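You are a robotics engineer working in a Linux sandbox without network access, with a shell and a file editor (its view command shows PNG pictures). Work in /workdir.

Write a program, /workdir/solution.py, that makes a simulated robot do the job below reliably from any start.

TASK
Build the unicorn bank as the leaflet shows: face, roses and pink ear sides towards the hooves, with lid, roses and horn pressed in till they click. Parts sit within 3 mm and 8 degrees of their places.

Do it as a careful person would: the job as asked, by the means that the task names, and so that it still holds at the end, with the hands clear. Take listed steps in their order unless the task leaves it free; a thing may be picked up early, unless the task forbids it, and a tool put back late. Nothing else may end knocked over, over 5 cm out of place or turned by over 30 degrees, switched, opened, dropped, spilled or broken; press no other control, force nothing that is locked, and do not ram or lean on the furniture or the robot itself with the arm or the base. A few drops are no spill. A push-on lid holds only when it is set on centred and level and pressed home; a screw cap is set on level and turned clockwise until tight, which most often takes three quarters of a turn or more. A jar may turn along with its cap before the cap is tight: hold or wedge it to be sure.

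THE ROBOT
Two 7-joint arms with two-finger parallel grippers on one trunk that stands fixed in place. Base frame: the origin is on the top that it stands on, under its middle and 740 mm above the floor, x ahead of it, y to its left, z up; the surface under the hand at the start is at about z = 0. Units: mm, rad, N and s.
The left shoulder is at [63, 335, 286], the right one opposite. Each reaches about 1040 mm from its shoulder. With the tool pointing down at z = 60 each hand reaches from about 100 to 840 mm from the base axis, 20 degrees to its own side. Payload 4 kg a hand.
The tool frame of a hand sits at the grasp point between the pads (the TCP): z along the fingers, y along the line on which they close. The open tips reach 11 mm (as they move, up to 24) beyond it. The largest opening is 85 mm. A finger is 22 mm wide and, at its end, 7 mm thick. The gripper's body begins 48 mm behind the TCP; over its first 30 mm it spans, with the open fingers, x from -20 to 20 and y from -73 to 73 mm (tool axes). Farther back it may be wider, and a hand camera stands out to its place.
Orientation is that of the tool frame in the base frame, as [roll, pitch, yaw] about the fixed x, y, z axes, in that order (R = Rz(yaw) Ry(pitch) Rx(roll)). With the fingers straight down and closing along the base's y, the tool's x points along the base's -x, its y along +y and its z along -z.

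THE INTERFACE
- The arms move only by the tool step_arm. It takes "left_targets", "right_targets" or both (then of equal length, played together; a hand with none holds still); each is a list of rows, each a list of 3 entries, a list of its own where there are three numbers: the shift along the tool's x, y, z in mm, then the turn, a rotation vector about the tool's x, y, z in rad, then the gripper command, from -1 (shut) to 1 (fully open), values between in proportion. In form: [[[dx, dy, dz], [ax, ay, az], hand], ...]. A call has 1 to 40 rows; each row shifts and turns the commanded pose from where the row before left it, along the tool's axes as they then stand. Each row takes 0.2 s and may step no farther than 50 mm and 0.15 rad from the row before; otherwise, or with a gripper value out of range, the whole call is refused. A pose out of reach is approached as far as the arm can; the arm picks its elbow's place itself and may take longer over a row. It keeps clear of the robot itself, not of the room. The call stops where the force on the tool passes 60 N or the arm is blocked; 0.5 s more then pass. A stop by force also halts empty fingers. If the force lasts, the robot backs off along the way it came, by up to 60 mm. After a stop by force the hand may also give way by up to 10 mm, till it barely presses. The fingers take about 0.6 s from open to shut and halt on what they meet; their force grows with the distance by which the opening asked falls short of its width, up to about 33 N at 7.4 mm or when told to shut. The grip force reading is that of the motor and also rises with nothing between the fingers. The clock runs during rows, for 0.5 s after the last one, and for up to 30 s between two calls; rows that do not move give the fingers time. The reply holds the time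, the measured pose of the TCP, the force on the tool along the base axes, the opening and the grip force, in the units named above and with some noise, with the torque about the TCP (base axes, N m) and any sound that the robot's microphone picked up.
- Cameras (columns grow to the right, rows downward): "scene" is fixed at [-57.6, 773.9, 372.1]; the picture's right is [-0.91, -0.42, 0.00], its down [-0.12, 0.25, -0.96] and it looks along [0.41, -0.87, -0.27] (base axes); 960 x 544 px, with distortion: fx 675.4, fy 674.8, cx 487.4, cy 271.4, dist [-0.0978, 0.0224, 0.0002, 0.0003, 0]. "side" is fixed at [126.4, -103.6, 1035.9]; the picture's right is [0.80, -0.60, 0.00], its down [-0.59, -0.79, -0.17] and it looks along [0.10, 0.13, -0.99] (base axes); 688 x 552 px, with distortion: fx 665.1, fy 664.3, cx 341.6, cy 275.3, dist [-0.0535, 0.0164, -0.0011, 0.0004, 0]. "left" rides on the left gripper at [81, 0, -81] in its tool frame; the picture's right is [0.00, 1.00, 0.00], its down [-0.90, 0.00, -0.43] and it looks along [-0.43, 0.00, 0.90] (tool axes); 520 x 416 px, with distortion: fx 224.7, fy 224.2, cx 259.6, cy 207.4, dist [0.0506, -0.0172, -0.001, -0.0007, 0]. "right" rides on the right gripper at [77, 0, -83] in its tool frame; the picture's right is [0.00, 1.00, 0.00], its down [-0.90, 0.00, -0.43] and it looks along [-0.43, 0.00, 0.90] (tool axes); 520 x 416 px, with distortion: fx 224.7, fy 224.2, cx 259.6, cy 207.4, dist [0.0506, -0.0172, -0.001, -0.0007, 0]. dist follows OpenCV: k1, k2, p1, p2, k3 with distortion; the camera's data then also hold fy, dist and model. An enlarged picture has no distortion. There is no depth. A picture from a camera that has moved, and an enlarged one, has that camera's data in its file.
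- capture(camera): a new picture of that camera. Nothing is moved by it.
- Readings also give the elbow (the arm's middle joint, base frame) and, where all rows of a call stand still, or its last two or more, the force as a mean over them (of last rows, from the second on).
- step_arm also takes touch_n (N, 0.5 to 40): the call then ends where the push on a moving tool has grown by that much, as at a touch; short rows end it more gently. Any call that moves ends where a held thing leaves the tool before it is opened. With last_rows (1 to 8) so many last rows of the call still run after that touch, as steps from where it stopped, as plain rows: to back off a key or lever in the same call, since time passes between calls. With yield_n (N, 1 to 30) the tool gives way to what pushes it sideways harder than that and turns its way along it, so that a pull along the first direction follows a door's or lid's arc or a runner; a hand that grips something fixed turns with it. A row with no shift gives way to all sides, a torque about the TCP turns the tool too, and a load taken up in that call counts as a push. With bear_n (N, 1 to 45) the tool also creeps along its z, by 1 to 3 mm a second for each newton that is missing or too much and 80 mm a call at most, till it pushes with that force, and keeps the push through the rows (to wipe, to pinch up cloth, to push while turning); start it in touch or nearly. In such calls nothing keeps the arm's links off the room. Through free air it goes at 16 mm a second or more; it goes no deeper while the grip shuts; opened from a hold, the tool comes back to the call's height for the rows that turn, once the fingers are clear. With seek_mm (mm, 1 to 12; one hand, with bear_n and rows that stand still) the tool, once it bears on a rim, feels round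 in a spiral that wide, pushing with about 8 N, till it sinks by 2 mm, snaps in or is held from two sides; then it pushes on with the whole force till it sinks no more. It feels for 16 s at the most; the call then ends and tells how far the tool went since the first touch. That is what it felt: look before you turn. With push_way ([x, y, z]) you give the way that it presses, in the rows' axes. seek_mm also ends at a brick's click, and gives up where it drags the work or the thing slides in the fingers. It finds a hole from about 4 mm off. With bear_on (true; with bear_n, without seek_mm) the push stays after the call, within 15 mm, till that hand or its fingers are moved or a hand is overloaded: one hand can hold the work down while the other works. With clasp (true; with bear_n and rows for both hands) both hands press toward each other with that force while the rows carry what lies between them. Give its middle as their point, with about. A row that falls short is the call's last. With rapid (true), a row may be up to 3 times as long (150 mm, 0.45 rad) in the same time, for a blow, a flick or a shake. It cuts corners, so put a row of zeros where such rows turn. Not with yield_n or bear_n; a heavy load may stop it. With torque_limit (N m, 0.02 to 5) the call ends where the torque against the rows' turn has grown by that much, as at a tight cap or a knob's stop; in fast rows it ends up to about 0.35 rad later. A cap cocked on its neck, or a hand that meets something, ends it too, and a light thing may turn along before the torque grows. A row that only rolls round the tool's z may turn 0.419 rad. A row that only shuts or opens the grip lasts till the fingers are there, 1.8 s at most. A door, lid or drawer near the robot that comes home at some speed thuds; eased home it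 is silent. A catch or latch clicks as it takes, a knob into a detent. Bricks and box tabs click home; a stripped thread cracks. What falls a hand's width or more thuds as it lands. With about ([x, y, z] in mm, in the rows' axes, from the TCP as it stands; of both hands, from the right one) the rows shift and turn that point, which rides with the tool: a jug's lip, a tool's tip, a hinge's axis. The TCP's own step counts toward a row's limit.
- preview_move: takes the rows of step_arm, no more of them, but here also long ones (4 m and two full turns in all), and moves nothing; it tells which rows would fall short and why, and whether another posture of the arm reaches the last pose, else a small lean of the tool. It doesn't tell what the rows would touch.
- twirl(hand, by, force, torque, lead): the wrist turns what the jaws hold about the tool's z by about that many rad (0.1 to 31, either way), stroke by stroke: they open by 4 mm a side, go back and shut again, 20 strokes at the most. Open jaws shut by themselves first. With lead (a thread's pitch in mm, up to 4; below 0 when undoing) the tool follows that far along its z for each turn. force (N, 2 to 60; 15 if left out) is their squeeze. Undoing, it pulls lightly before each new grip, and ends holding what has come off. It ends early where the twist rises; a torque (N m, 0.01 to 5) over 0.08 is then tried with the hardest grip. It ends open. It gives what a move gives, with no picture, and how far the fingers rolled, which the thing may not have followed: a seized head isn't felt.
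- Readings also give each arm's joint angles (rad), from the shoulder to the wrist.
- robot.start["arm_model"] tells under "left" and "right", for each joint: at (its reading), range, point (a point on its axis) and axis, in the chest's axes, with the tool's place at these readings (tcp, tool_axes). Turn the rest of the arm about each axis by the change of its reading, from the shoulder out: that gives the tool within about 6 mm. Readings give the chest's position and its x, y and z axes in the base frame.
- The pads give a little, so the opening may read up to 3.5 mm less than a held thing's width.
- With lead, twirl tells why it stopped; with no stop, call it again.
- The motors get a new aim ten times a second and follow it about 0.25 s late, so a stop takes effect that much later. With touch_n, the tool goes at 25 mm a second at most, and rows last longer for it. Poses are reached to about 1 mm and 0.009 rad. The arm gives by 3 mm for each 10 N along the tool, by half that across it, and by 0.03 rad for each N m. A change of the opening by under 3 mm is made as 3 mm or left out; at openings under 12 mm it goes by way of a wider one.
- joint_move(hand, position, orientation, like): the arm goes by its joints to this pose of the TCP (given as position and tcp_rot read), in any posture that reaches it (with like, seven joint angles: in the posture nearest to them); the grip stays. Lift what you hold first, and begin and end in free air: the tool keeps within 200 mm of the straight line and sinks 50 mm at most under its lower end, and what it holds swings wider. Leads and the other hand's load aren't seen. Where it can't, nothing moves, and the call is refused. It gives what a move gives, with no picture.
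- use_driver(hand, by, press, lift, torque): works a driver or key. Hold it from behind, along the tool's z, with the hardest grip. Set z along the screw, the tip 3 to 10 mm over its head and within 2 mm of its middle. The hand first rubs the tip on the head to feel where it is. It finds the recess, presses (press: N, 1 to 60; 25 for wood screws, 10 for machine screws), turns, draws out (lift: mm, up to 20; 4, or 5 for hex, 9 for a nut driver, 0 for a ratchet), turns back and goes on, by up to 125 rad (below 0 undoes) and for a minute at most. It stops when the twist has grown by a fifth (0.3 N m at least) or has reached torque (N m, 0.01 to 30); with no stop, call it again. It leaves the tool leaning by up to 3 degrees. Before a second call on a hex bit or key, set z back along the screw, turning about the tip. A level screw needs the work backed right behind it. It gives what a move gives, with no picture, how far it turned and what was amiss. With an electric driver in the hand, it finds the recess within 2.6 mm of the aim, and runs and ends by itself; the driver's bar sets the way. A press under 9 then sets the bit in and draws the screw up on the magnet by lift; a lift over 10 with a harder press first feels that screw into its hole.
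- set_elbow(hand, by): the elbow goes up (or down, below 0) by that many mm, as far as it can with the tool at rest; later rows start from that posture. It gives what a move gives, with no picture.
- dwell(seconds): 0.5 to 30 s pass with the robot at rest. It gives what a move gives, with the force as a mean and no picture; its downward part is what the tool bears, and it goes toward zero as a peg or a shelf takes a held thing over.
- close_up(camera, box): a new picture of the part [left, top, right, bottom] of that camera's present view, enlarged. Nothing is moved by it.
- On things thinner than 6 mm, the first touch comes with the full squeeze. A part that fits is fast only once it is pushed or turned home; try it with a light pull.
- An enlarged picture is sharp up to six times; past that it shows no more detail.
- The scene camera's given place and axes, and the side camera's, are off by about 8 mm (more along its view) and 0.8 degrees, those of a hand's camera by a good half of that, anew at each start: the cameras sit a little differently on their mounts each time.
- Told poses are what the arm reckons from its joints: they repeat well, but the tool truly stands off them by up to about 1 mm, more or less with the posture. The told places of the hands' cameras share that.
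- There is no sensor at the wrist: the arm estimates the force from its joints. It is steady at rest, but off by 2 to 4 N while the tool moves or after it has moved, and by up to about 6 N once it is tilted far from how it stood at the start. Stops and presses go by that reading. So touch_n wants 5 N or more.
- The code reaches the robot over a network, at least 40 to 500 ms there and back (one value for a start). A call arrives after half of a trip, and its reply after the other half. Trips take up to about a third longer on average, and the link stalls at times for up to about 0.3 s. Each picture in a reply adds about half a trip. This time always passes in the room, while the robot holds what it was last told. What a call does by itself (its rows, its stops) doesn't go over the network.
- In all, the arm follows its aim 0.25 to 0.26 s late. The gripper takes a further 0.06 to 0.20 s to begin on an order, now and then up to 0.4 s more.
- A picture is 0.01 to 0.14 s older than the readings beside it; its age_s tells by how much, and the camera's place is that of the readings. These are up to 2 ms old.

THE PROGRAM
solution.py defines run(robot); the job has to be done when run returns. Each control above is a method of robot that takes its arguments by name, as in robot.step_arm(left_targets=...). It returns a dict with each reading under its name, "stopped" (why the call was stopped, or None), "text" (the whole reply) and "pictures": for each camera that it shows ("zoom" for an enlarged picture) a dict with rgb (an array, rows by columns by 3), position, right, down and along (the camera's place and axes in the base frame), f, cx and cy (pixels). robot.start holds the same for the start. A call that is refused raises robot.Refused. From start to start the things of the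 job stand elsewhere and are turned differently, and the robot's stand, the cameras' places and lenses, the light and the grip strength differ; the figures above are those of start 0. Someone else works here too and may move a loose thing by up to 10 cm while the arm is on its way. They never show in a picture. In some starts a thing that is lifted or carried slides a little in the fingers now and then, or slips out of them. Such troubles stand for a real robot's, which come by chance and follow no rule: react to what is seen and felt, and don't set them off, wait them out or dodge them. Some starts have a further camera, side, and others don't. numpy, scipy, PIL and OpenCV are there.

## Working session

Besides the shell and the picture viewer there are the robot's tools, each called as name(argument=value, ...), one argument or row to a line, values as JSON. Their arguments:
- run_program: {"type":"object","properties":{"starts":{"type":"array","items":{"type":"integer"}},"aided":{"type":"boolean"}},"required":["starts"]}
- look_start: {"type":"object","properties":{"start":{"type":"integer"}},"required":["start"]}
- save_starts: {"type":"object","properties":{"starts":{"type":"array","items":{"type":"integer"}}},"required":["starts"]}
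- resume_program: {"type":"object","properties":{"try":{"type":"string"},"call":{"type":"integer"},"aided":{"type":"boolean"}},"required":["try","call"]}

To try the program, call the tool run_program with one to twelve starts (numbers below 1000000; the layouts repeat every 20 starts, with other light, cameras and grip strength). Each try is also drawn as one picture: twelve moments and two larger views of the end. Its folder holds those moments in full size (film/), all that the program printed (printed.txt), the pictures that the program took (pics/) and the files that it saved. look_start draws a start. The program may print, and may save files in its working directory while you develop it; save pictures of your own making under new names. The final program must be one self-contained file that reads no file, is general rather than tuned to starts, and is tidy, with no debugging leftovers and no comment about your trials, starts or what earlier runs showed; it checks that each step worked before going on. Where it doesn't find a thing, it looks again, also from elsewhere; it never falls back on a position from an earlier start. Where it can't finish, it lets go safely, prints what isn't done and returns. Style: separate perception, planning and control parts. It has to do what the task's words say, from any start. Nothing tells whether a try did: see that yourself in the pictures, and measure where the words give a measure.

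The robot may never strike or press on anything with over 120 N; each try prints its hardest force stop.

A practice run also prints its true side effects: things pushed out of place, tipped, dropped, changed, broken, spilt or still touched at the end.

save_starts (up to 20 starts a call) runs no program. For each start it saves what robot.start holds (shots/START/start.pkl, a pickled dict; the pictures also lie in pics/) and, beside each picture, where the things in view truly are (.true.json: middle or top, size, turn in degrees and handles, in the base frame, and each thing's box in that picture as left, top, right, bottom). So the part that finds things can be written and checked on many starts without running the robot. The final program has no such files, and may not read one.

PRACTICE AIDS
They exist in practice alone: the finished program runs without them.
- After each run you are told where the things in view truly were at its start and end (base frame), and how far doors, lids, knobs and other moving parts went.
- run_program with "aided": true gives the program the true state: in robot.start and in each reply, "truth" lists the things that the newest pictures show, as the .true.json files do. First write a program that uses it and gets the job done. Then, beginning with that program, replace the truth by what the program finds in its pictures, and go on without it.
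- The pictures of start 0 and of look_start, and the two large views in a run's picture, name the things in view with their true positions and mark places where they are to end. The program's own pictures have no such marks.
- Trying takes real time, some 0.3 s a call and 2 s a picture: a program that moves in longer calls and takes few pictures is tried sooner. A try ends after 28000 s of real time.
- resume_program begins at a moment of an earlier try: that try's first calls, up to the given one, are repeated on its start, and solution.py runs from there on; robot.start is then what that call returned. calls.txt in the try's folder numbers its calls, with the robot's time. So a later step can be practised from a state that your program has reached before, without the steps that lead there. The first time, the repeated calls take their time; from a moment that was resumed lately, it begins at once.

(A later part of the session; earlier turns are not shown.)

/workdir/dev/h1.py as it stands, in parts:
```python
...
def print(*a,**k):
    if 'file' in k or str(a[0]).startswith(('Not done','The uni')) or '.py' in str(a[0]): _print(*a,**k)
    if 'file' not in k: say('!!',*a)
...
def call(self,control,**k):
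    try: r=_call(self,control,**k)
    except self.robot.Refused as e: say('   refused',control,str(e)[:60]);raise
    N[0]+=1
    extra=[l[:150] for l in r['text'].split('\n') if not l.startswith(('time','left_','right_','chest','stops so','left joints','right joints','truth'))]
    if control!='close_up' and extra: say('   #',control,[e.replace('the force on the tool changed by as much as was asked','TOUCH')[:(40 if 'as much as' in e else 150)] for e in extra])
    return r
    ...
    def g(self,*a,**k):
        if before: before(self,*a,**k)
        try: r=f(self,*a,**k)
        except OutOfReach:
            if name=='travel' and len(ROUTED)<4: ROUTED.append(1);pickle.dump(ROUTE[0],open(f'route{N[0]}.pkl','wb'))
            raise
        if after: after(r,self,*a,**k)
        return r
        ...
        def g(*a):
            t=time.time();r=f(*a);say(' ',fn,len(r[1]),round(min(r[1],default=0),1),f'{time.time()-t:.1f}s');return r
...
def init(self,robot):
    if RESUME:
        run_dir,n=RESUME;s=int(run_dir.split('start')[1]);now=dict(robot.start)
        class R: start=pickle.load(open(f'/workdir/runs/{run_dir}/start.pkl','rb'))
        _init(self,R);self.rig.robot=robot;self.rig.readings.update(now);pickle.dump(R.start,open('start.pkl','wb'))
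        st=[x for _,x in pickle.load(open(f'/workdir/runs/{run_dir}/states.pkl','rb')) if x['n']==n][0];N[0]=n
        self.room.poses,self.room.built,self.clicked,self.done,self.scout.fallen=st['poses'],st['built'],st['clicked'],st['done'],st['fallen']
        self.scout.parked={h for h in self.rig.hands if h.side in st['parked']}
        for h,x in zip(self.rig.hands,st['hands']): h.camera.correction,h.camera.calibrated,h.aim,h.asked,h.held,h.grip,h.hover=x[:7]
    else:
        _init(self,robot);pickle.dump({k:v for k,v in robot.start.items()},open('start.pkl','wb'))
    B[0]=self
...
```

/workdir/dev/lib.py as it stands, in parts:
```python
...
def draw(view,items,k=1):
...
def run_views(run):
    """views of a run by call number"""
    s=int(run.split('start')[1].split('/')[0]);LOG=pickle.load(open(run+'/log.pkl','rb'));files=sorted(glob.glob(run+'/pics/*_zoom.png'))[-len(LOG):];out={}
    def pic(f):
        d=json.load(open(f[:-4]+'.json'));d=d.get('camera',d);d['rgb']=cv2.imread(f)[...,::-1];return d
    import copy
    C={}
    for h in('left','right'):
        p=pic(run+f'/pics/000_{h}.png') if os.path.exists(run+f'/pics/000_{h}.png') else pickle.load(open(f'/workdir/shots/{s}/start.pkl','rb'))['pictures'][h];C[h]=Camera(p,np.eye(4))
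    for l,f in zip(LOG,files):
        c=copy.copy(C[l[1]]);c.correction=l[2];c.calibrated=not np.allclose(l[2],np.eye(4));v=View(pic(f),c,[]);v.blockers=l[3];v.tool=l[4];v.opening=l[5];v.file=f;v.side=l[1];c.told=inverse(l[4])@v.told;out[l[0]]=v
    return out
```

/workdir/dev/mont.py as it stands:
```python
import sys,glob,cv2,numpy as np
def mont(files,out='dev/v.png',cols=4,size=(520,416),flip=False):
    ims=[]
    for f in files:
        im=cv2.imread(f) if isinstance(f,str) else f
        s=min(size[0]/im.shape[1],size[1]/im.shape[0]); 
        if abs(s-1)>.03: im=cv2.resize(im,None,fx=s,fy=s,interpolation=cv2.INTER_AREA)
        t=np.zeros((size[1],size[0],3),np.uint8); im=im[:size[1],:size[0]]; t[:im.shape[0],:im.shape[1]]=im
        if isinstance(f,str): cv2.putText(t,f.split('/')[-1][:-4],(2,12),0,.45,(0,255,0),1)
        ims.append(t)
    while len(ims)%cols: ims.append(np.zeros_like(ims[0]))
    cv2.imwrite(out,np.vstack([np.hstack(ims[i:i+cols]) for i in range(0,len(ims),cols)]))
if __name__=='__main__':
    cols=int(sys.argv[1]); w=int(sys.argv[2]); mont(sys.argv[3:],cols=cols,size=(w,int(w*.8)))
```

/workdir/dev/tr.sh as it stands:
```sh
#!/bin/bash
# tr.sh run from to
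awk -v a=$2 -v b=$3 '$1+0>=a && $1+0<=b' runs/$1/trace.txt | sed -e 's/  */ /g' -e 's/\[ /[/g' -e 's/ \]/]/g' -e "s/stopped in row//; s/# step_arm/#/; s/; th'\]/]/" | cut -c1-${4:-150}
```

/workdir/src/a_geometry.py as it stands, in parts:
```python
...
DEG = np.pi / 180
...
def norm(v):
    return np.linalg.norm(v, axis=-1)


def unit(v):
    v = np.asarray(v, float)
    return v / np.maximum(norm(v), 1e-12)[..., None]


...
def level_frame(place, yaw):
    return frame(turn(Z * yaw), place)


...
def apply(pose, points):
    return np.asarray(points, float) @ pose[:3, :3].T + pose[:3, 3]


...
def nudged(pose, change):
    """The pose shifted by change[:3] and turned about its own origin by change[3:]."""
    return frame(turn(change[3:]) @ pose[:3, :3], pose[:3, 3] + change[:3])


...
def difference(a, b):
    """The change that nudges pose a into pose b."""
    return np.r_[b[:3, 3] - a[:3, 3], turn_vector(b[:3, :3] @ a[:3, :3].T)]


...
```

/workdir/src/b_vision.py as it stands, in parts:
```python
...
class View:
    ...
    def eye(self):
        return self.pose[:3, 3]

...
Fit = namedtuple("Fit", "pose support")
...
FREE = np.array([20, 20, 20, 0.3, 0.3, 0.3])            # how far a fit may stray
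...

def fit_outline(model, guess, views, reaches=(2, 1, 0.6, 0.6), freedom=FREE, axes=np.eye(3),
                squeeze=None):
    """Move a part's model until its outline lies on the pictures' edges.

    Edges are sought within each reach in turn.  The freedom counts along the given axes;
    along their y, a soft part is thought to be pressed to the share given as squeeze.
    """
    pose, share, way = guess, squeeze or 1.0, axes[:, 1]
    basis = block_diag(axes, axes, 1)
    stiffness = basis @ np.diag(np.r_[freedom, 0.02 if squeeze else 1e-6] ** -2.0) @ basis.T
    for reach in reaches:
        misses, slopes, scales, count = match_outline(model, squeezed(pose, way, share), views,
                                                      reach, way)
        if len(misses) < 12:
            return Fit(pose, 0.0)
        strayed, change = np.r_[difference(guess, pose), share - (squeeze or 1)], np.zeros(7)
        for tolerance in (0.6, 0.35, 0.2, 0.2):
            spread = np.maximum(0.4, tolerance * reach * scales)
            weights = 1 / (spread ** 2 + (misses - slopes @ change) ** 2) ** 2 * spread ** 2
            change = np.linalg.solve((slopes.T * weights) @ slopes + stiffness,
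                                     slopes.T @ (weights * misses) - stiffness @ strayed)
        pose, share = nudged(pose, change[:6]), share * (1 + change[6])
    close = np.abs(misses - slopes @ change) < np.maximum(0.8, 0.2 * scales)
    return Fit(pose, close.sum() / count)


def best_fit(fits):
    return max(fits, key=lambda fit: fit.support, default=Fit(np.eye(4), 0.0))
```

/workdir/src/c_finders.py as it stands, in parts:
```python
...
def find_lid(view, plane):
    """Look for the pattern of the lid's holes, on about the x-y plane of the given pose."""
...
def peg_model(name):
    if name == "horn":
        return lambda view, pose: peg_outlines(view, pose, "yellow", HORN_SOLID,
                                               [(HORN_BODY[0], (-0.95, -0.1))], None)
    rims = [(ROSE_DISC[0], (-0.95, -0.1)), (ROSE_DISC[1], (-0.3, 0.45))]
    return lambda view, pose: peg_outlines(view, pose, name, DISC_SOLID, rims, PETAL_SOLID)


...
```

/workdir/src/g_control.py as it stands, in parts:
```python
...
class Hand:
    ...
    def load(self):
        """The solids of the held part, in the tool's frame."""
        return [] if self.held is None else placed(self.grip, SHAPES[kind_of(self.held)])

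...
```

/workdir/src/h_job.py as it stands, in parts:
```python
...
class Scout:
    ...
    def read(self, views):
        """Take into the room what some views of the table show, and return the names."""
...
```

View /workdir/runs/028_start3/film.png

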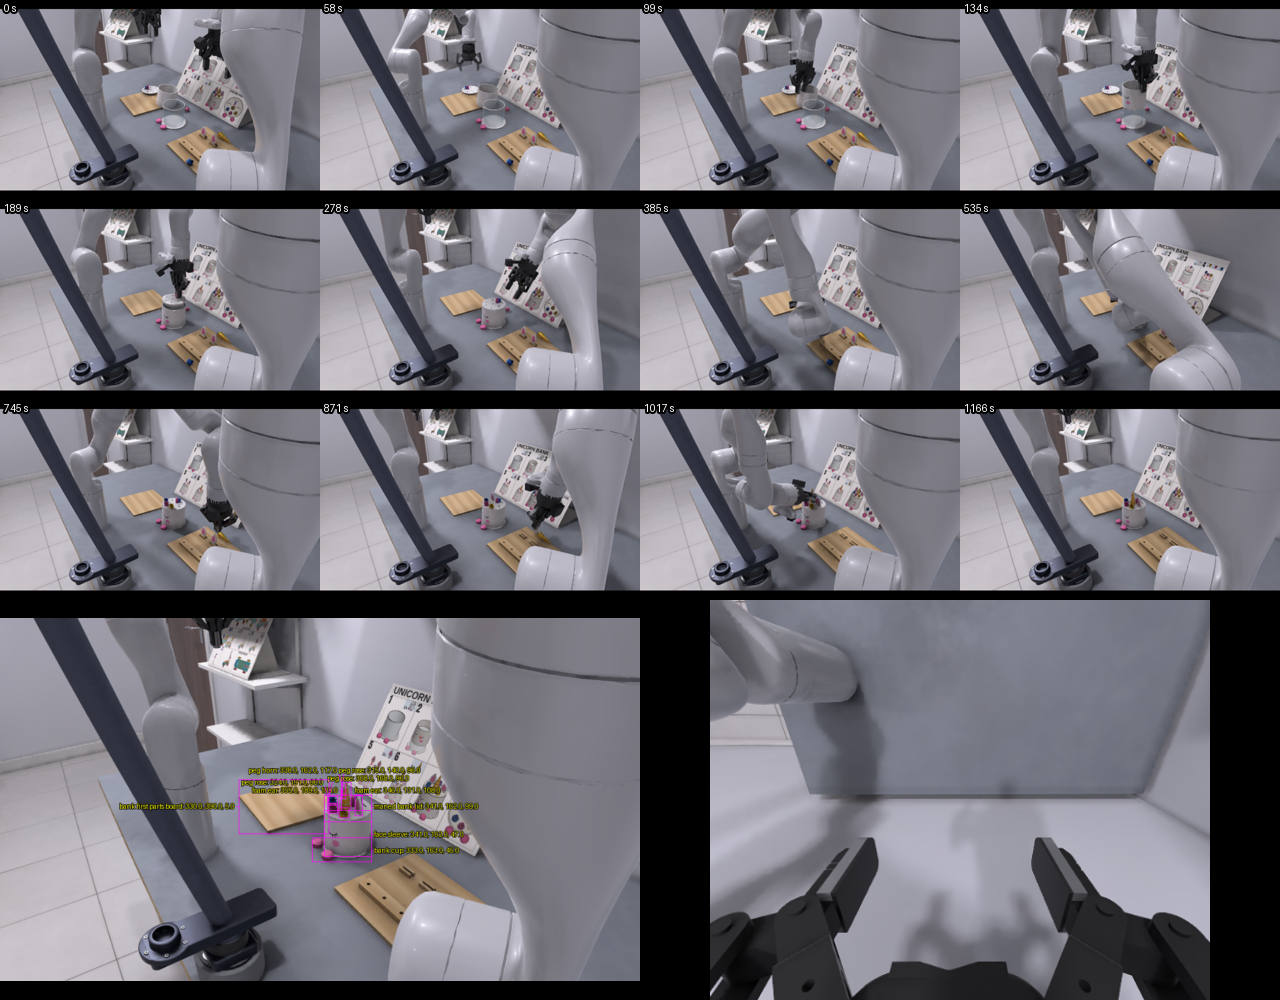

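```bash
cd /workdir && dev/tr.sh 028_start18 20 135 140; for s in 12 14 18; do echo == $s; n=$(grep -m1 "advance.*left ear" runs/028_start$s/trace.txt | awk '{print $1}'); dev/tr.sh 028_start$s $n $((n+28)) 130 | head -24; done; awk '{d=$2-p;p=$2;t[$4]+=d;n[$4]++} END{for(k in t)print k,n[k],t[k]}' runs/028_start3/calls.txt
```

```text
 21 fit lid [251.7 212.9 21.1] yaw -80.2 tilt 0.4 0.99
 21 fit lid [250.6 210.5 22.3] yaw -80.5 tilt 0.0 1
 23 fit sleeve [390.3 202.1 91.5] yaw -0.0 tilt 8.8 1.0
 25 fit sleeve [390.7 201.2 91.5] yaw 158.8 tilt 9.0 0.98
 27 fit sleeve [390.1 201.4 91.4] yaw 100.7 tilt 8.9 0.95
 30 fit sleeve [390.3 201.2 91.2] yaw 101.3 tilt 9.0 0.98
 33 fit sleeve [389.8 201.9 91.3] yaw 101.0 tilt 8.6 0.95
 35 fit sleeve [390.1 201.4 91.4] yaw 101.3 tilt 8.8 0.95
 35 building_grasps 144 2.4 0.1s
 35 pick left sleeve [181s]
 37 grasp [-45.4 12.16 -12.03] point [-0. -0. -1.] cam [-0.26 -0.97 0.] tilt 9
 38 confirm [-0.42 0.02 -0.02]
 43 leave left open 3.2 29.8 tips 76.8 [-1.1 -0.2 0.6]
 45 set_in left sleeve [215s]
 46 held sleeve [-0.2 0.56 0.34] [-0. 0.1 -1.] share 0 0.87
 50 fit cup [312.4 36.2 0.] yaw -75.0 tilt 0.0 0.71
 51 held sleeve [0.11 -1.64 0.11] [-0.1 0.1 22.8] share 0 0.8
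 59 lower True depth 67.0 off [0.26 -0.54 -0.47] open 3.2 [-0.8 -0.7 1.8]
 61 leave left open 22.0 0.1 tips 96.3 [-0.9 -0.6 2.]
 64 check left sleeve [306s]
 67 fit cup [313.4 35.4 0.] yaw -75.2 tilt 0.0 0.83
 67 seated sleeve (array([-0.02, -0.01, 0.06]), array([-0.02, 0.05, -1.66]))
 67 advance left lid [314s]
 69 fit lid [250.5 210.6 22.2] yaw -80.5 tilt 0.2 0.99
 69 building_grasps 6 2.8 0.0s
 69 pick left lid [321s]
 71 grasp [-0. 19.28 7.2] point [-0. -0.26 -0.97] cam [-0. -0.97 0.26] tilt 15
 72 confirm [0.27 0.07 0.]
 81 leave left open 4.8 23.4 tips 28.7 [0.2 0.3 0.1]
 83 set_in left lid [357s]
 84 held lid [0.57 0.43 0.22] [-0.1 -0.1 0.4] share 0.6 0.99
 89 fit cup [313. 35.5 0.] yaw -75.2 tilt 0.0 0.85
 90 held lid [-0.16 -0.18 -0.82] [-0.2 0.1 -0.1] share 0.6 0.93
 94 lower True depth 6.0 off [-0.06 0.18 -0.33] open 8.0 [2.7 0.8 0.5]
 96 leave left open 21.7 0.1 tips 103.5 [2.5 0.7 0.7]
 98 check left lid [425s]
 101 seated lid (array([0.18, -0.09, 0.77]), array([-0.08, 0.16, -0.22]))
 101 press left lid [435s]
 107 # ['heard: snap', ' 15 (left hand): TOUCH]
 108 leave left open 0.0 25.2 tips 94.8 [-0.1 1.3 1.5]
 116 fit lid [315.1 35.3 95.9] yaw -75.8 tilt 0.4 1.0
 119 fit lid [311.7 38.8 94.1] yaw -75.3 tilt 0.6 0.99
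 123 fit lid [312.7 33.6 93.7] yaw -75.4 tilt 0.4 1.0
 125 fit lid [312.1 37.1 96.2] yaw -75.9 tilt 0.6 0.99
 127 fit lid [314.7 39.9 94.7] yaw -75.4 tilt 0.6 0.99
 127 fit lid [313.8 37. 93.7] yaw -75.6 tilt 0.1 1
 127 survey [584s]
== 12
 329 # ['head pan, tilt: [0.309, 1.197]']
 329 advance right left ear [1427s]
 330 # joint_move ['head pan, tilt: [0.309, 1.197]']
 331 fit right ear [362.8 -254.1 21.9] yaw -90.2 tilt 0.3 0.87
 332 # joint_move ['head pan, tilt: [0.309, 1.197]']
 333 fit left ear [362.7 -199.3 22.2] yaw -89.7 tilt 0.8 0.83
 334 # joint_move ['head pan, tilt: [0.309, 1.197]']
 335 fit left ear [363.5 -199.4 20.1] yaw -90.3 tilt 0.1 0.81
 335 building_grasps 10 3.0 0.0s
 335 pick right left ear [1449s]
 336 # ['head pan, tilt: [0.309, 1.197]']
 337 # joint_move ['head pan, tilt: [0.309, 1.197]']
 337 grasp [4.51 0. 11.18] point [0.5 0. -0.87] cam [0.87 -0. 0.5] tilt 30
 338 confirm [0.16 -0.12 -0.]
 339 # ['head pan, tilt: [0.309, 1.197]']
 340 # ['head pan, tilt: [0.309, 1.197]']
 341 # ['head pan, tilt: [0.309, 1.197]']
 342 # ['head pan, tilt: [0.309, 1.197]']
 343 # ['head pan, tilt: [0.309, 1.197]']
 344 # ['head pan, tilt: [0.309, 1.197]']
 345 # ['head pan, tilt: [0.309, 1.197]']
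 346 # ['head pan, tilt: [0.309, 1.197]']
 347 # ['head pan, tilt: [0.309, 1.197]']
 347 leave right open 3.2 30.0 tips 31.1 [-0.7 3.3 2.8]
== 14
 391 advance right left ear [1614s]
 393 fit horn [280.1 -178.3 21.1] yaw 7.0 tilt 102.7 [0.47 0.86 -0.22] 0.87
 395 fit right ear [340.7 -244.3 21.9] yaw -88.2 tilt 0.3 0.84
 397 fit left ear [337.9 -189.7 22.3] yaw -87.9 tilt 0.6 0.81
 399 fit left ear [338.1 -189.6 21.5] yaw -87.0 tilt 0.2 0.73
 399 building_grasps 8 3.2 0.1s
 399 pick right left ear [1643s]
 402 grasp [4.51 -0. 11.18] point [0.5 -0. -0.87] cam [0.87 0. 0.5] tilt 30
 403 confirm [1.73 -0.14 -0.]
 412 leave right open 3.2 27.5 tips 32.9 [1.3 -0.2 0.1]
 414 set_in right left ear [1694s]
 415 held left ear [0.14 -0.68 -0.25] [0. -0. -0.] share 0.8 0.0
 415 !! left ear: the left ear does not show in the fingers
 415 advance right left ear [1696s]
 415 set_in right left ear [1696s]
 416 held left ear [-0.04 -0.64 0.06] [-0. -0. -0.] share 0.8 0.0
 416 !! left ear: the left ear does not show in the fingers
 416 advance right left ear [1698s]
 416 set_in right left ear [1698s]
 417 held left ear [0.1 -0.68 -0.19] [0. -0. -0.] share 0.8 0.0
 417 !! left ear: the left ear does not show in the fingers
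 417 advance right left ear [1700s]
 417 set_in right left ear [1700s]
 418 held left ear [0.17 -0.69 -0.3] [0. -0. -0.] share 0.8 0.0
== 18
 313 advance right left ear [1421s]
 315 fit right ear [327.6 -162.4 21.4] yaw -76.0 tilt 4.0 0.83
 317 fit left ear [315. -109.1 21.7] yaw -75.1 tilt 1.0 0.84
 319 fit left ear [315.1 -109.1 20.5] yaw -74.6 tilt 0.2 0.71
 319 building_grasps 7 3.6 0.0s
 319 pick right left ear [1448s]
 321 grasp [2.34 -0. 10.28] point [0.26 -0. -0.97] cam [0.97 0. 0.26] tilt 15
 322 confirm [-0.02 -0. 0.]
 327 leave right open 3.2 29.7 tips 30.4 [-0.8 0. -0.6]
 329 set_in right left ear [1488s]
 330 held left ear [-2.26 0.03 8.33] [-0. 0. -0.] share 0.8 0.23
 330 !! left ear: the left ear does not show in the fingers
 330 advance right left ear [1490s]
 330 set_in right left ear [1490s]
 331 held left ear [0. 0. 0.] [0. 0. 0.] share 0.8 0.0
 331 !! left ear: the left ear does not show in the fingers
 331 advance right left ear [1492s]
 331 set_in right left ear [1492s]
 332 held left ear [-2.34 0.03 8.61] [-0. 0. 0.] share 0.8 0.23
 332 !! left ear: the left ear does not show in the fingers
 332 advance right left ear [1494s]
 332 set_in right left ear [1494s]
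 333 held left ear [0. 0. 0.] [0. 0. 0.] share 0.8 0.0
 333 !! left ear: the left ear does not show in the fingers
joint_move 109 495.6
step_arm 401 651.9
close_up 80 18
```

```bash
cd /workdir && sed -i "s/'truth'))\]/'truth','head pan'))]/" dev/h1.py && sed -i 's/| sed -e/| grep -v "head pan" | sed -e/' dev/tr.sh && dev/tr.sh 028_start12 347 353 | head -8; cat > dev/pv.py <<'EOF'
"""pv.py cols width run:call,call ..."""
from lib import *
cols,w=int(sys.argv[1]),int(sys.argv[2]);ims=[]
for a in sys.argv[3:]:
    r,ks=a.split(':');run='/workdir/runs/'+r
    LOG=pickle.load(open(run+'/log.pkl','rb'));F=dict(zip([l[0] for l in LOG],sorted(glob.glob(run+'/pics/*_zoom.png'),key=lambda f:int(os.path.basename(f).split('_')[0]))[-len(LOG):]))
    for k in ks.split(','):
        im=cv2.imread(F[int(k)]);cv2.putText(im,f'{r[-8:]}:{k}',(4,24),0,.8,(0,255,0),2);ims.append(im)
mont(ims,cols=cols,size=(w,int(w*.8)))
EOF
sed -i "s#files=sorted(glob.glob(run+'/pics/\*_zoom.png'))#files=sorted(glob.glob(run+'/pics/*_zoom.png'),key=lambda f:int(os.path.basename(f).split('_')[0]))#" dev/lib.py
python3 dev/pv.py 4 330 028_start18:27,46,51,330 028_start14:415 028_start12:350 028_start3:383,388,423,428,463,469
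```

```text
 347 leave right open 3.2 30.0 tips 31.1 [-0.7 3.3 2.8]
 349 set_in right left ear [1499s]
 350 held left ear [0. 0. 0.] [0. 0. 0.] share 0.8 0.0
 350 !! left ear: the left ear does not show in the fingers
 350 advance right left ear [1501s]
 350 set_in right left ear [1501s]
 351 held left ear [0. 0. 0.] [0. 0. 0.] share 0.8 0.0
 351 !! left ear: the left ear does not show in the fingers
```

View /workdir/dev/v.png

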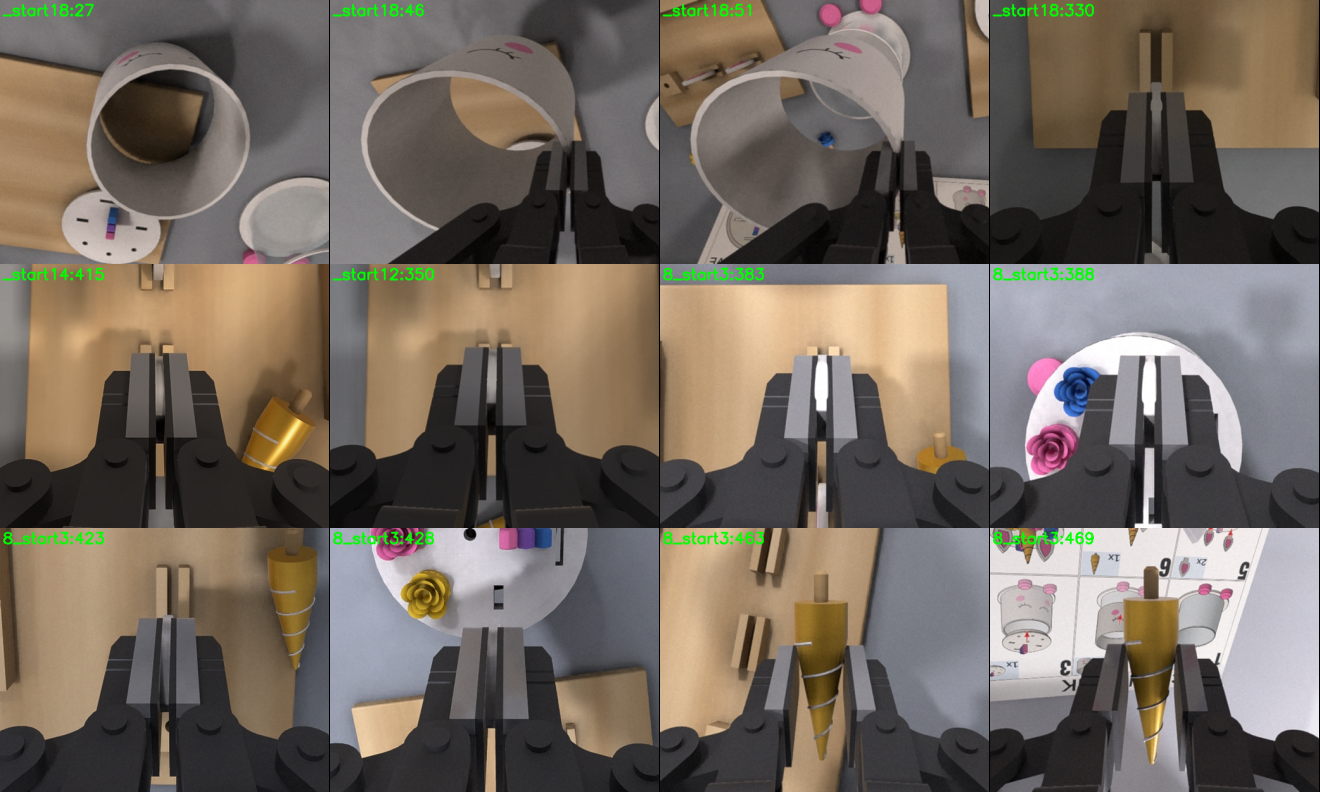

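```bash
cd /workdir && cat > dev/t32.py <<'EOF'
from lib import *
import lib
src=open('/workdir/src/b_vision.py').read();i=src.index('def fit_outline');exec(src[i:src.index('def best_fit')].replace('0.02 if squeeze','SD if squeeze').replace('    return Fit(pose, close','    globals()["SHARE"]=share\n    return Fit(pose, close'),lib.__dict__)
run='/workdir/runs/028_start3'
V=run_views(run);S=pickle.load(open(run+'/states.pkl','rb'))
st=[x for l,x in S if l=='set_in' and x['n']==462][0];grip=st['hands'][0][5];ims=[]
for k in(463,469):
  v=V[k];g=v.tool@grip;closing=v.tool[:3,1];across=unit(np.cross(closing,g[:3,3]-v.eye));axes=np.column_stack([across,closing,np.cross(across,closing)])
  for sd,fr in((1e-5,1),(.2,1),(.2,.004)):
    lib.SD=sd;f=lib.fit_outline(peg_model('horn'),g,[v],(3,2,1.5,1,.6,.6),FREE*[1,1,fr,1,1,1],axes,1.0);d=difference(g,f.pose)
    print(k,sd,fr,'share %.3f'%lib.SHARE,d[:3]@axes,np.degrees(d[3:]@axes),round(f.support,2),'tip',(apply(f.pose,-11*Z)-apply(g,-11*Z))@axes)
    if fr==1 and sd<.1 or fr<1 and k==469: ims.append(draw(v,[(peg_model('horn'),f.pose)],2)[60:800,350:700])
mont(ims,cols=3,size=(350,740))
EOF
python3 dev/t32.py
```

```text
463 1e-05 1 share 1.000 [-0.975 -0.047  8.229] [-0.27  -6.657 -0.059] 0.68 tip [-0.976 -0.058  9.507]
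463 0.2 1 share 0.966 [-1.05  -0.164  6.304] [15.537 -4.476 -0.528] 0.74 tip [-1.034 -0.209  7.156]
463 0.2 0.004 share 0.913 [-1.468 -0.082  0.005] [13.535  2.052 -1.147] 0.71 tip [-1.499 -0.104 -0.398]
469 1e-05 1 share 1.000 [-0.682 -1.769 11.653] [11.164 -8.983  0.093] 0.46 tip [-0.712 -1.787 13.375]
469 0.2 1 share 0.860 [-0.867 -1.649 -5.118] [-4.022  6.747  0.671] 0.52 tip [-1.023 -1.614 -6.404]
469 0.2 0.004 share 0.902 [-0.377 -1.719 -0.003] [ 6.62   1.008 -0.525] 0.63 tip [-0.391 -1.731 -0.2  ]
```

View /workdir/dev/v.png

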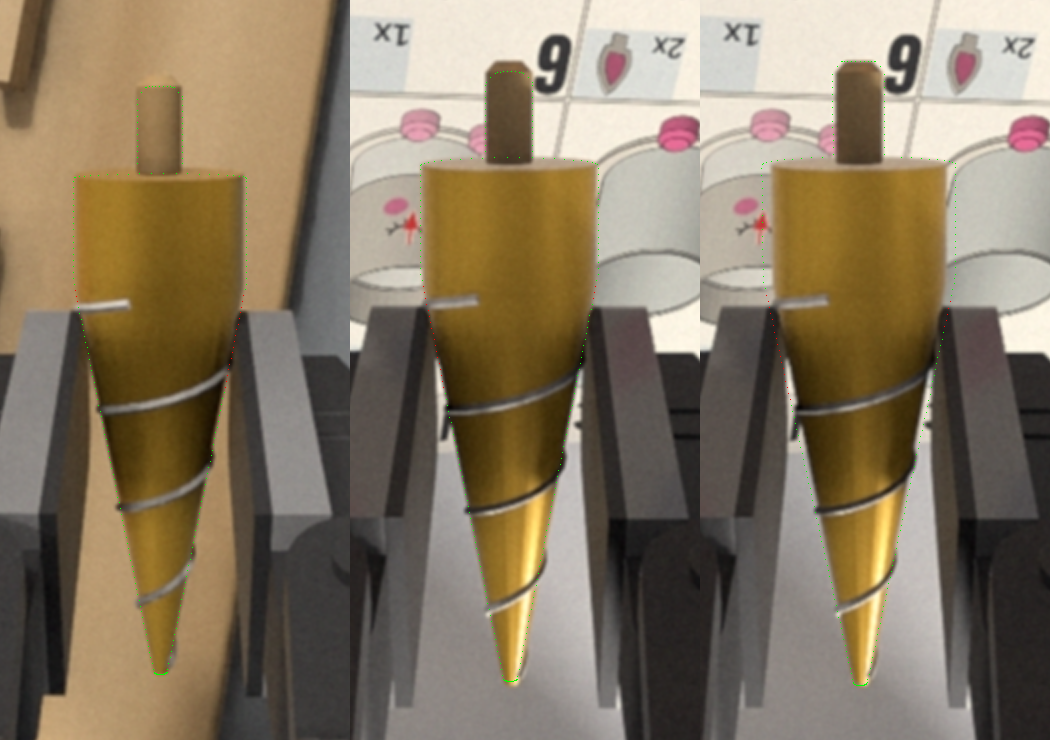

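```bash
cd /workdir && cat > dev/t33.py <<'EOF'
from lib import *
run='/workdir/runs/028_start3'
V=run_views(run);ref={}
for k,v in V.items():
    m=inverse(v.tool)@v.told;r=ref.setdefault(v.side,m);d=difference(r,m)
    if k>130 and (norm(d[:3])>.25 or k in(463,469)): print(k,v.side,d[:3].round(2),np.degrees(d[3:]).round(2))
print(open(V[469].file[:-4]+'.json').read()[:900])
EOF
python3 dev/t33.py | head -60
```

```text
134 left [-0.03  0.31 -0.2 ] [0.05 0.06 0.12]
135 left [-0.13  0.51 -0.3 ] [0.06 0.06 0.08]
137 left [-0.13  0.23 -0.15] [0.09 0.03 0.08]
141 left [ 1.08 -0.14 -0.2 ] [ 0.1  -0.01  0.07]
144 left [ 0.1   1.4  -0.08] [0.15 0.15 0.04]
152 left [-0.08  0.05 -0.23] [ 0.02 -0.02  0.02]
164 left [ 0.11  0.24 -0.41] [0.07 0.07 0.04]
168 left [ 0.59 -0.31  0.03] [ 0.1  -0.01  0.03]
170 left [ 0.59 -0.31  0.03] [ 0.1  -0.02  0.03]
189 left [-0.24 -0.27 -0.2 ] [0.01 0.05 0.05]
208 right [ 0.96 -0.26  0.31] [-0.1  -0.13 -0.08]
210 right [ 0.35 -0.46  0.03] [-0.14  0.05 -0.09]
212 right [-0.47 -1.15  0.41] [ 0.08  0.07 -0.11]
215 right [ 0.6  -0.55  0.04] [ 0.03  0.1  -0.06]
227 right [ 0.65 -0.79  0.31] [ 0.08  0.06 -0.13]
232 right [-0.38  0.02  0.1 ] [ 0.05 -0.04 -0.09]
234 right [-0.28  0.02  0.14] [ 0.05 -0.04 -0.09]
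276 right [-0.28 -1.18 -0.27] [ 0.09  0.08 -0.1 ]
300 right [-0.91  0.18  0.02] [ 0.07 -0.07 -0.14]
305 right [ 0.51 -1.47 -0.62] [-0.1   0.05 -0.12]
308 right [ 0.3  -0.15  0.08] [-0.02  0.03 -0.08]
318 right [ 1.38 -0.2   0.19] [-0.01 -0.03 -0.13]
321 right [-0.18 -0.5   0.88] [ 0.05 -0.09 -0.15]
323 right [-0.08 -0.5   0.91] [ 0.05 -0.09 -0.16]
336 right [-0.16 -0.96 -0.03] [ 0.08 -0.01 -0.05]
362 left [-0.41  0.02  0.16] [0.03 0.11 0.04]
364 left [ 1.17  1.01 -0.14] [0.06 0.11 0.1 ]
368 left [ 0.25 -0.14 -0.42] [0.2  0.08 0.09]
371 left [ 0.34  1.08 -0.49] [ 0.07  0.13 -0.  ]
383 left [ 0.18  1.36 -0.8 ] [0.09 0.15 0.05]
386 left [ 0.17  1.1  -0.23] [-0.07 -0.    0.04]
388 left [ 0.14  1.42 -0.44] [0.12 0.18 0.07]
399 left [-0.31 -0.13  0.22] [0.   0.05 0.04]
403 right [-0.28 -0.44 -0.37] [ 0.12 -0.07  0.01]
405 right [ 0.27 -0.22 -0.16] [-0.01  0.04  0.01]
407 right [-0.11 -0.52 -1.26] [-0.01  0.08 -0.03]
411 right [ 0.01 -0.97 -0.09] [-0.01  0.11 -0.1 ]
423 right [ 0.44 -0.89  0.14] [ 0.06  0.14 -0.1 ]
426 right [ 0.26 -0.85  0.3 ] [ 0.1   0.   -0.03]
428 right [ 0.03 -1.1  -0.08] [-0.02  0.14 -0.03]
443 right [ 0.18 -0.12 -0.18] [ 0.05 -0.05  0.01]
449 left [ 0.74 -0.24 -0.26] [ 0.12 -0.05  0.12]
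455 left [-0.17  1.04 -0.42] [0.06 0.17 0.02]
463 left [ 0.29  1.3  -0.62] [0.09 0.12 0.04]
467 left [ 0.22 -0.29  0.62] [ 0.09 -0.06  0.08]
469 left [ 0.22 -0.29  0.62] [ 0.09 -0.06  0.08]
{"position": [217.9, 116.6, 160.2], "right": [-0.3549, 0.9348, 0.0096], "down": [0.0071, -0.0076, 1.0], "along": [0.9349, 0.3549, -0.004], "f": 571.3, "cx": 258.7, "cy": 130.5, "age_s": 0.036}
```

```bash
cd /workdir && cat > dev/t34.py <<'EOF'
from lib import *
import re
for r in ('027_start9','028_start3','028_start12','028_start14','028_start18'):
  run='/workdir/runs/'+r;V=run_views(run)
  fits=[(int(m[1]),np.array(m[2].split(),float),float(m[3]),float(m[4])) for m in re.finditer(r'^ *(\d+)  fit lid \[([^\]]*)\] yaw (\S+) tilt \S+ +(\S+)',open(run+'/trace.txt').read(),re.M)]
  for side in('left','right'):
    L=[f for f in fits if V[f[0]].side==side][:5];S=[]
    for k,p,y,_ in L:
        v=V[k];f=find_lid(v,level_frame(p,y*DEG));S.append((v.told,v.tool,inverse(v.pose)@f.pose))
    m0=inverse(S[0][1])@S[0][0];out=[]
    for w in(1,.5,0):
        P=[nudged(t@m0,w*difference(t@m0,c)) for c,t,_ in S];first=P[0]@S[0][2]
        sc=np.array([0.2, 0.2, 0.25, 0.0015, 0.0015, 0.0006])
        mis=lambda x:np.concatenate([difference(nudged(first,x[6:]),p@nudged(np.eye(4),x[:6])@s[2])/sc for p,s in zip(P,S)]+[x[:6]/[4,4,5,.008,.008,.008]])
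        x=least_squares(mis,np.zeros(12),x_scale=np.r_[FREE,FREE]).x;e=mis(x)[:-6].reshape(-1,6)*sc
        out.append('%.2f %.3f z%.1f'%(np.sqrt((e[:,:3]**2).sum(1).mean()),np.degrees(np.sqrt((e[:,3:]**2).sum(1).mean())),nudged(first,x[6:])[2,3]))
    print(r,side,'camera|half|tool:',' | '.join(out),' spread',np.std([difference(m0,inverse(t)@c)[:3] for c,t,_ in S],axis=0).round(2))
EOF
python3 dev/t34.py
```

```text
027_start9 left camera|half|tool: 0.32 0.192 z21.8 | 0.30 0.184 z21.7 | 0.32 0.180 z21.6  spread [0.47 0.38 0.24]
027_start9 right camera|half|tool: 0.66 0.160 z95.9 | 0.71 0.167 z95.8 | 0.78 0.178 z95.7  spread [0.34 0.6  0.21]Traceback (most recent call last):
  File "/workdir/dev/t34.py", line 7, in <module>
    L=[f for f in fits if V[f[0]].side==side][:5];S=[]
                          ~^^^^^^
KeyError: 169
```

```bash
cd /workdir && sed -i 's/if V\[f\[0\]\].side==side\]/if f[0] in V and V[f[0]].side==side]/' dev/t34.py && python3 - <<'EOF'
s=open('/workdir/dev/t34.py').read()
s=s.replace("L=[f for f in fits if f[0] in V and V[f[0]].side==side][:5]","L=[f for f in fits if f[0] in V and V[f[0]].side==side and not V[f[0]].camera.calibrated][:5]")
open('/workdir/dev/t34.py','w').write(s)
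EOF
python3 dev/t34.py; cat > dev/t35.py <<'EOF'
from lib import *
for r in ('028_start3','028_start14'):
  V=run_views('/workdir/runs/'+r)
  for side in('left','right'):
    vs=[v for v in V.values() if v.side==side];T=np.array([v.tool for v in vs]);C=np.array([v.told for v in vs])
    # camera place = tool @ m + world offset (linear in place)
    A=np.concatenate([T[:,:3,:3]],2).reshape(-1,3);b=(C[:,:3,3]-T[:,:3,3]).ravel()
    def fit(A,tag):
        x=np.linalg.lstsq(A,b,rcond=None)[0];print(r,side,tag,len(vs),'rms %.2f'%np.std(A@x-b),x[:6].round(2))
    fit(A,'mount')
    I=np.tile(np.eye(3),(len(vs),1));fit(np.c_[A,I],'+world')
    fit(np.c_[A,I,np.concatenate([np.kron(np.eye(3),t[:3,3]/300) for t in T])],'+linear')
EOF
python3 dev/t35.py
```

```text
027_start9 left camera|half|tool: 0.32 0.192 z21.8 | 0.30 0.184 z21.7 | 0.32 0.180 z21.6  spread [0.47 0.38 0.24]
027_start9 right camera|half|tool: 0.66 0.160 z95.9 | 0.71 0.167 z95.8 | 0.78 0.178 z95.7  spread [0.34 0.6  0.21]
028_start3 left camera|half|tool: 0.19 0.135 z22.4 | 0.12 0.135 z22.3 | 0.27 0.147 z22.2  spread [0.51 0.58 0.41]
028_start3 right camera|half|tool: 0.18 0.076 z93.1 | 0.18 0.091 z93.1 | 0.28 0.116 z93.1  spread [0.43 0.33 0.32]
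028_start12 left camera|half|tool: 0.26 0.114 z22.2 | 0.22 0.104 z22.2 | 0.29 0.102 z22.3  spread [0.33 0.29 0.33]
028_start12 right camera|half|tool: 0.60 0.122 z94.0 | 0.60 0.132 z94.0 | 0.62 0.154 z94.1  spread [0.37 0.32 0.17]
028_start14 left camera|half|tool: 0.20 0.078 z22.9 | 0.22 0.077 z22.7 | 0.28 0.080 z22.6  spread [0.53 0.54 0.18]
028_start14 right camera|half|tool: 0.65 0.189 z92.5 | 0.75 0.185 z92.6 | 0.86 0.185 z92.7  spread [0.59 0.28 0.26]
028_start18 left camera|half|tool: 0.26 0.171 z22.3 | 0.28 0.174 z22.1 | 0.36 0.180 z21.9  spread [0.61 0.41 0.32]
028_start18 right camera|half|tool: 0.29 0.193 z93.7 | 0.31 0.201 z93.6 | 0.39 0.211 z93.5  spread [0.42 0.37 0.17]
028_start3 left mount 48 rms 0.49 [ 76.49  -0.19 -83.27]
028_start3 left +world 48 rms 0.21 [ 76.84   0.04 -83.04   0.65  -0.58   0.28]
028_start3 left +linear 48 rms 0.20 [ 76.83   0.02 -83.13   1.47  -0.63   0.27]
028_start3 right mount 32 rms 0.43 [ 77.02   0.1  -82.81]
028_start3 right +world 32 rms 0.24 [ 76.85   0.03 -82.83  -0.37   0.54   0.04]
028_start3 right +linear 32 rms 0.21 [ 76.86   0.07 -82.82  -0.57   1.26  -0.32]
028_start14 left mount 49 rms 0.41 [ 77.11   0.34 -83.33]
028_start14 left +world 49 rms 0.26 [ 76.88  -0.02 -83.1   -0.39   0.58   0.24]
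028_start14 left +linear 49 rms 0.25 [ 76.89   0.01 -83.03  -0.18   0.63   0.21]
028_start14 right mount 54 rms 0.36 [ 76.79  -0.18 -82.75]
028_start14 right +world 54 rms 0.22 [ 76.79   0.11 -82.9    0.09  -0.62  -0.11]
028_start14 right +linear 54 rms 0.22 [ 76.78   0.09 -82.9    0.15  -0.49  -0.36]
```

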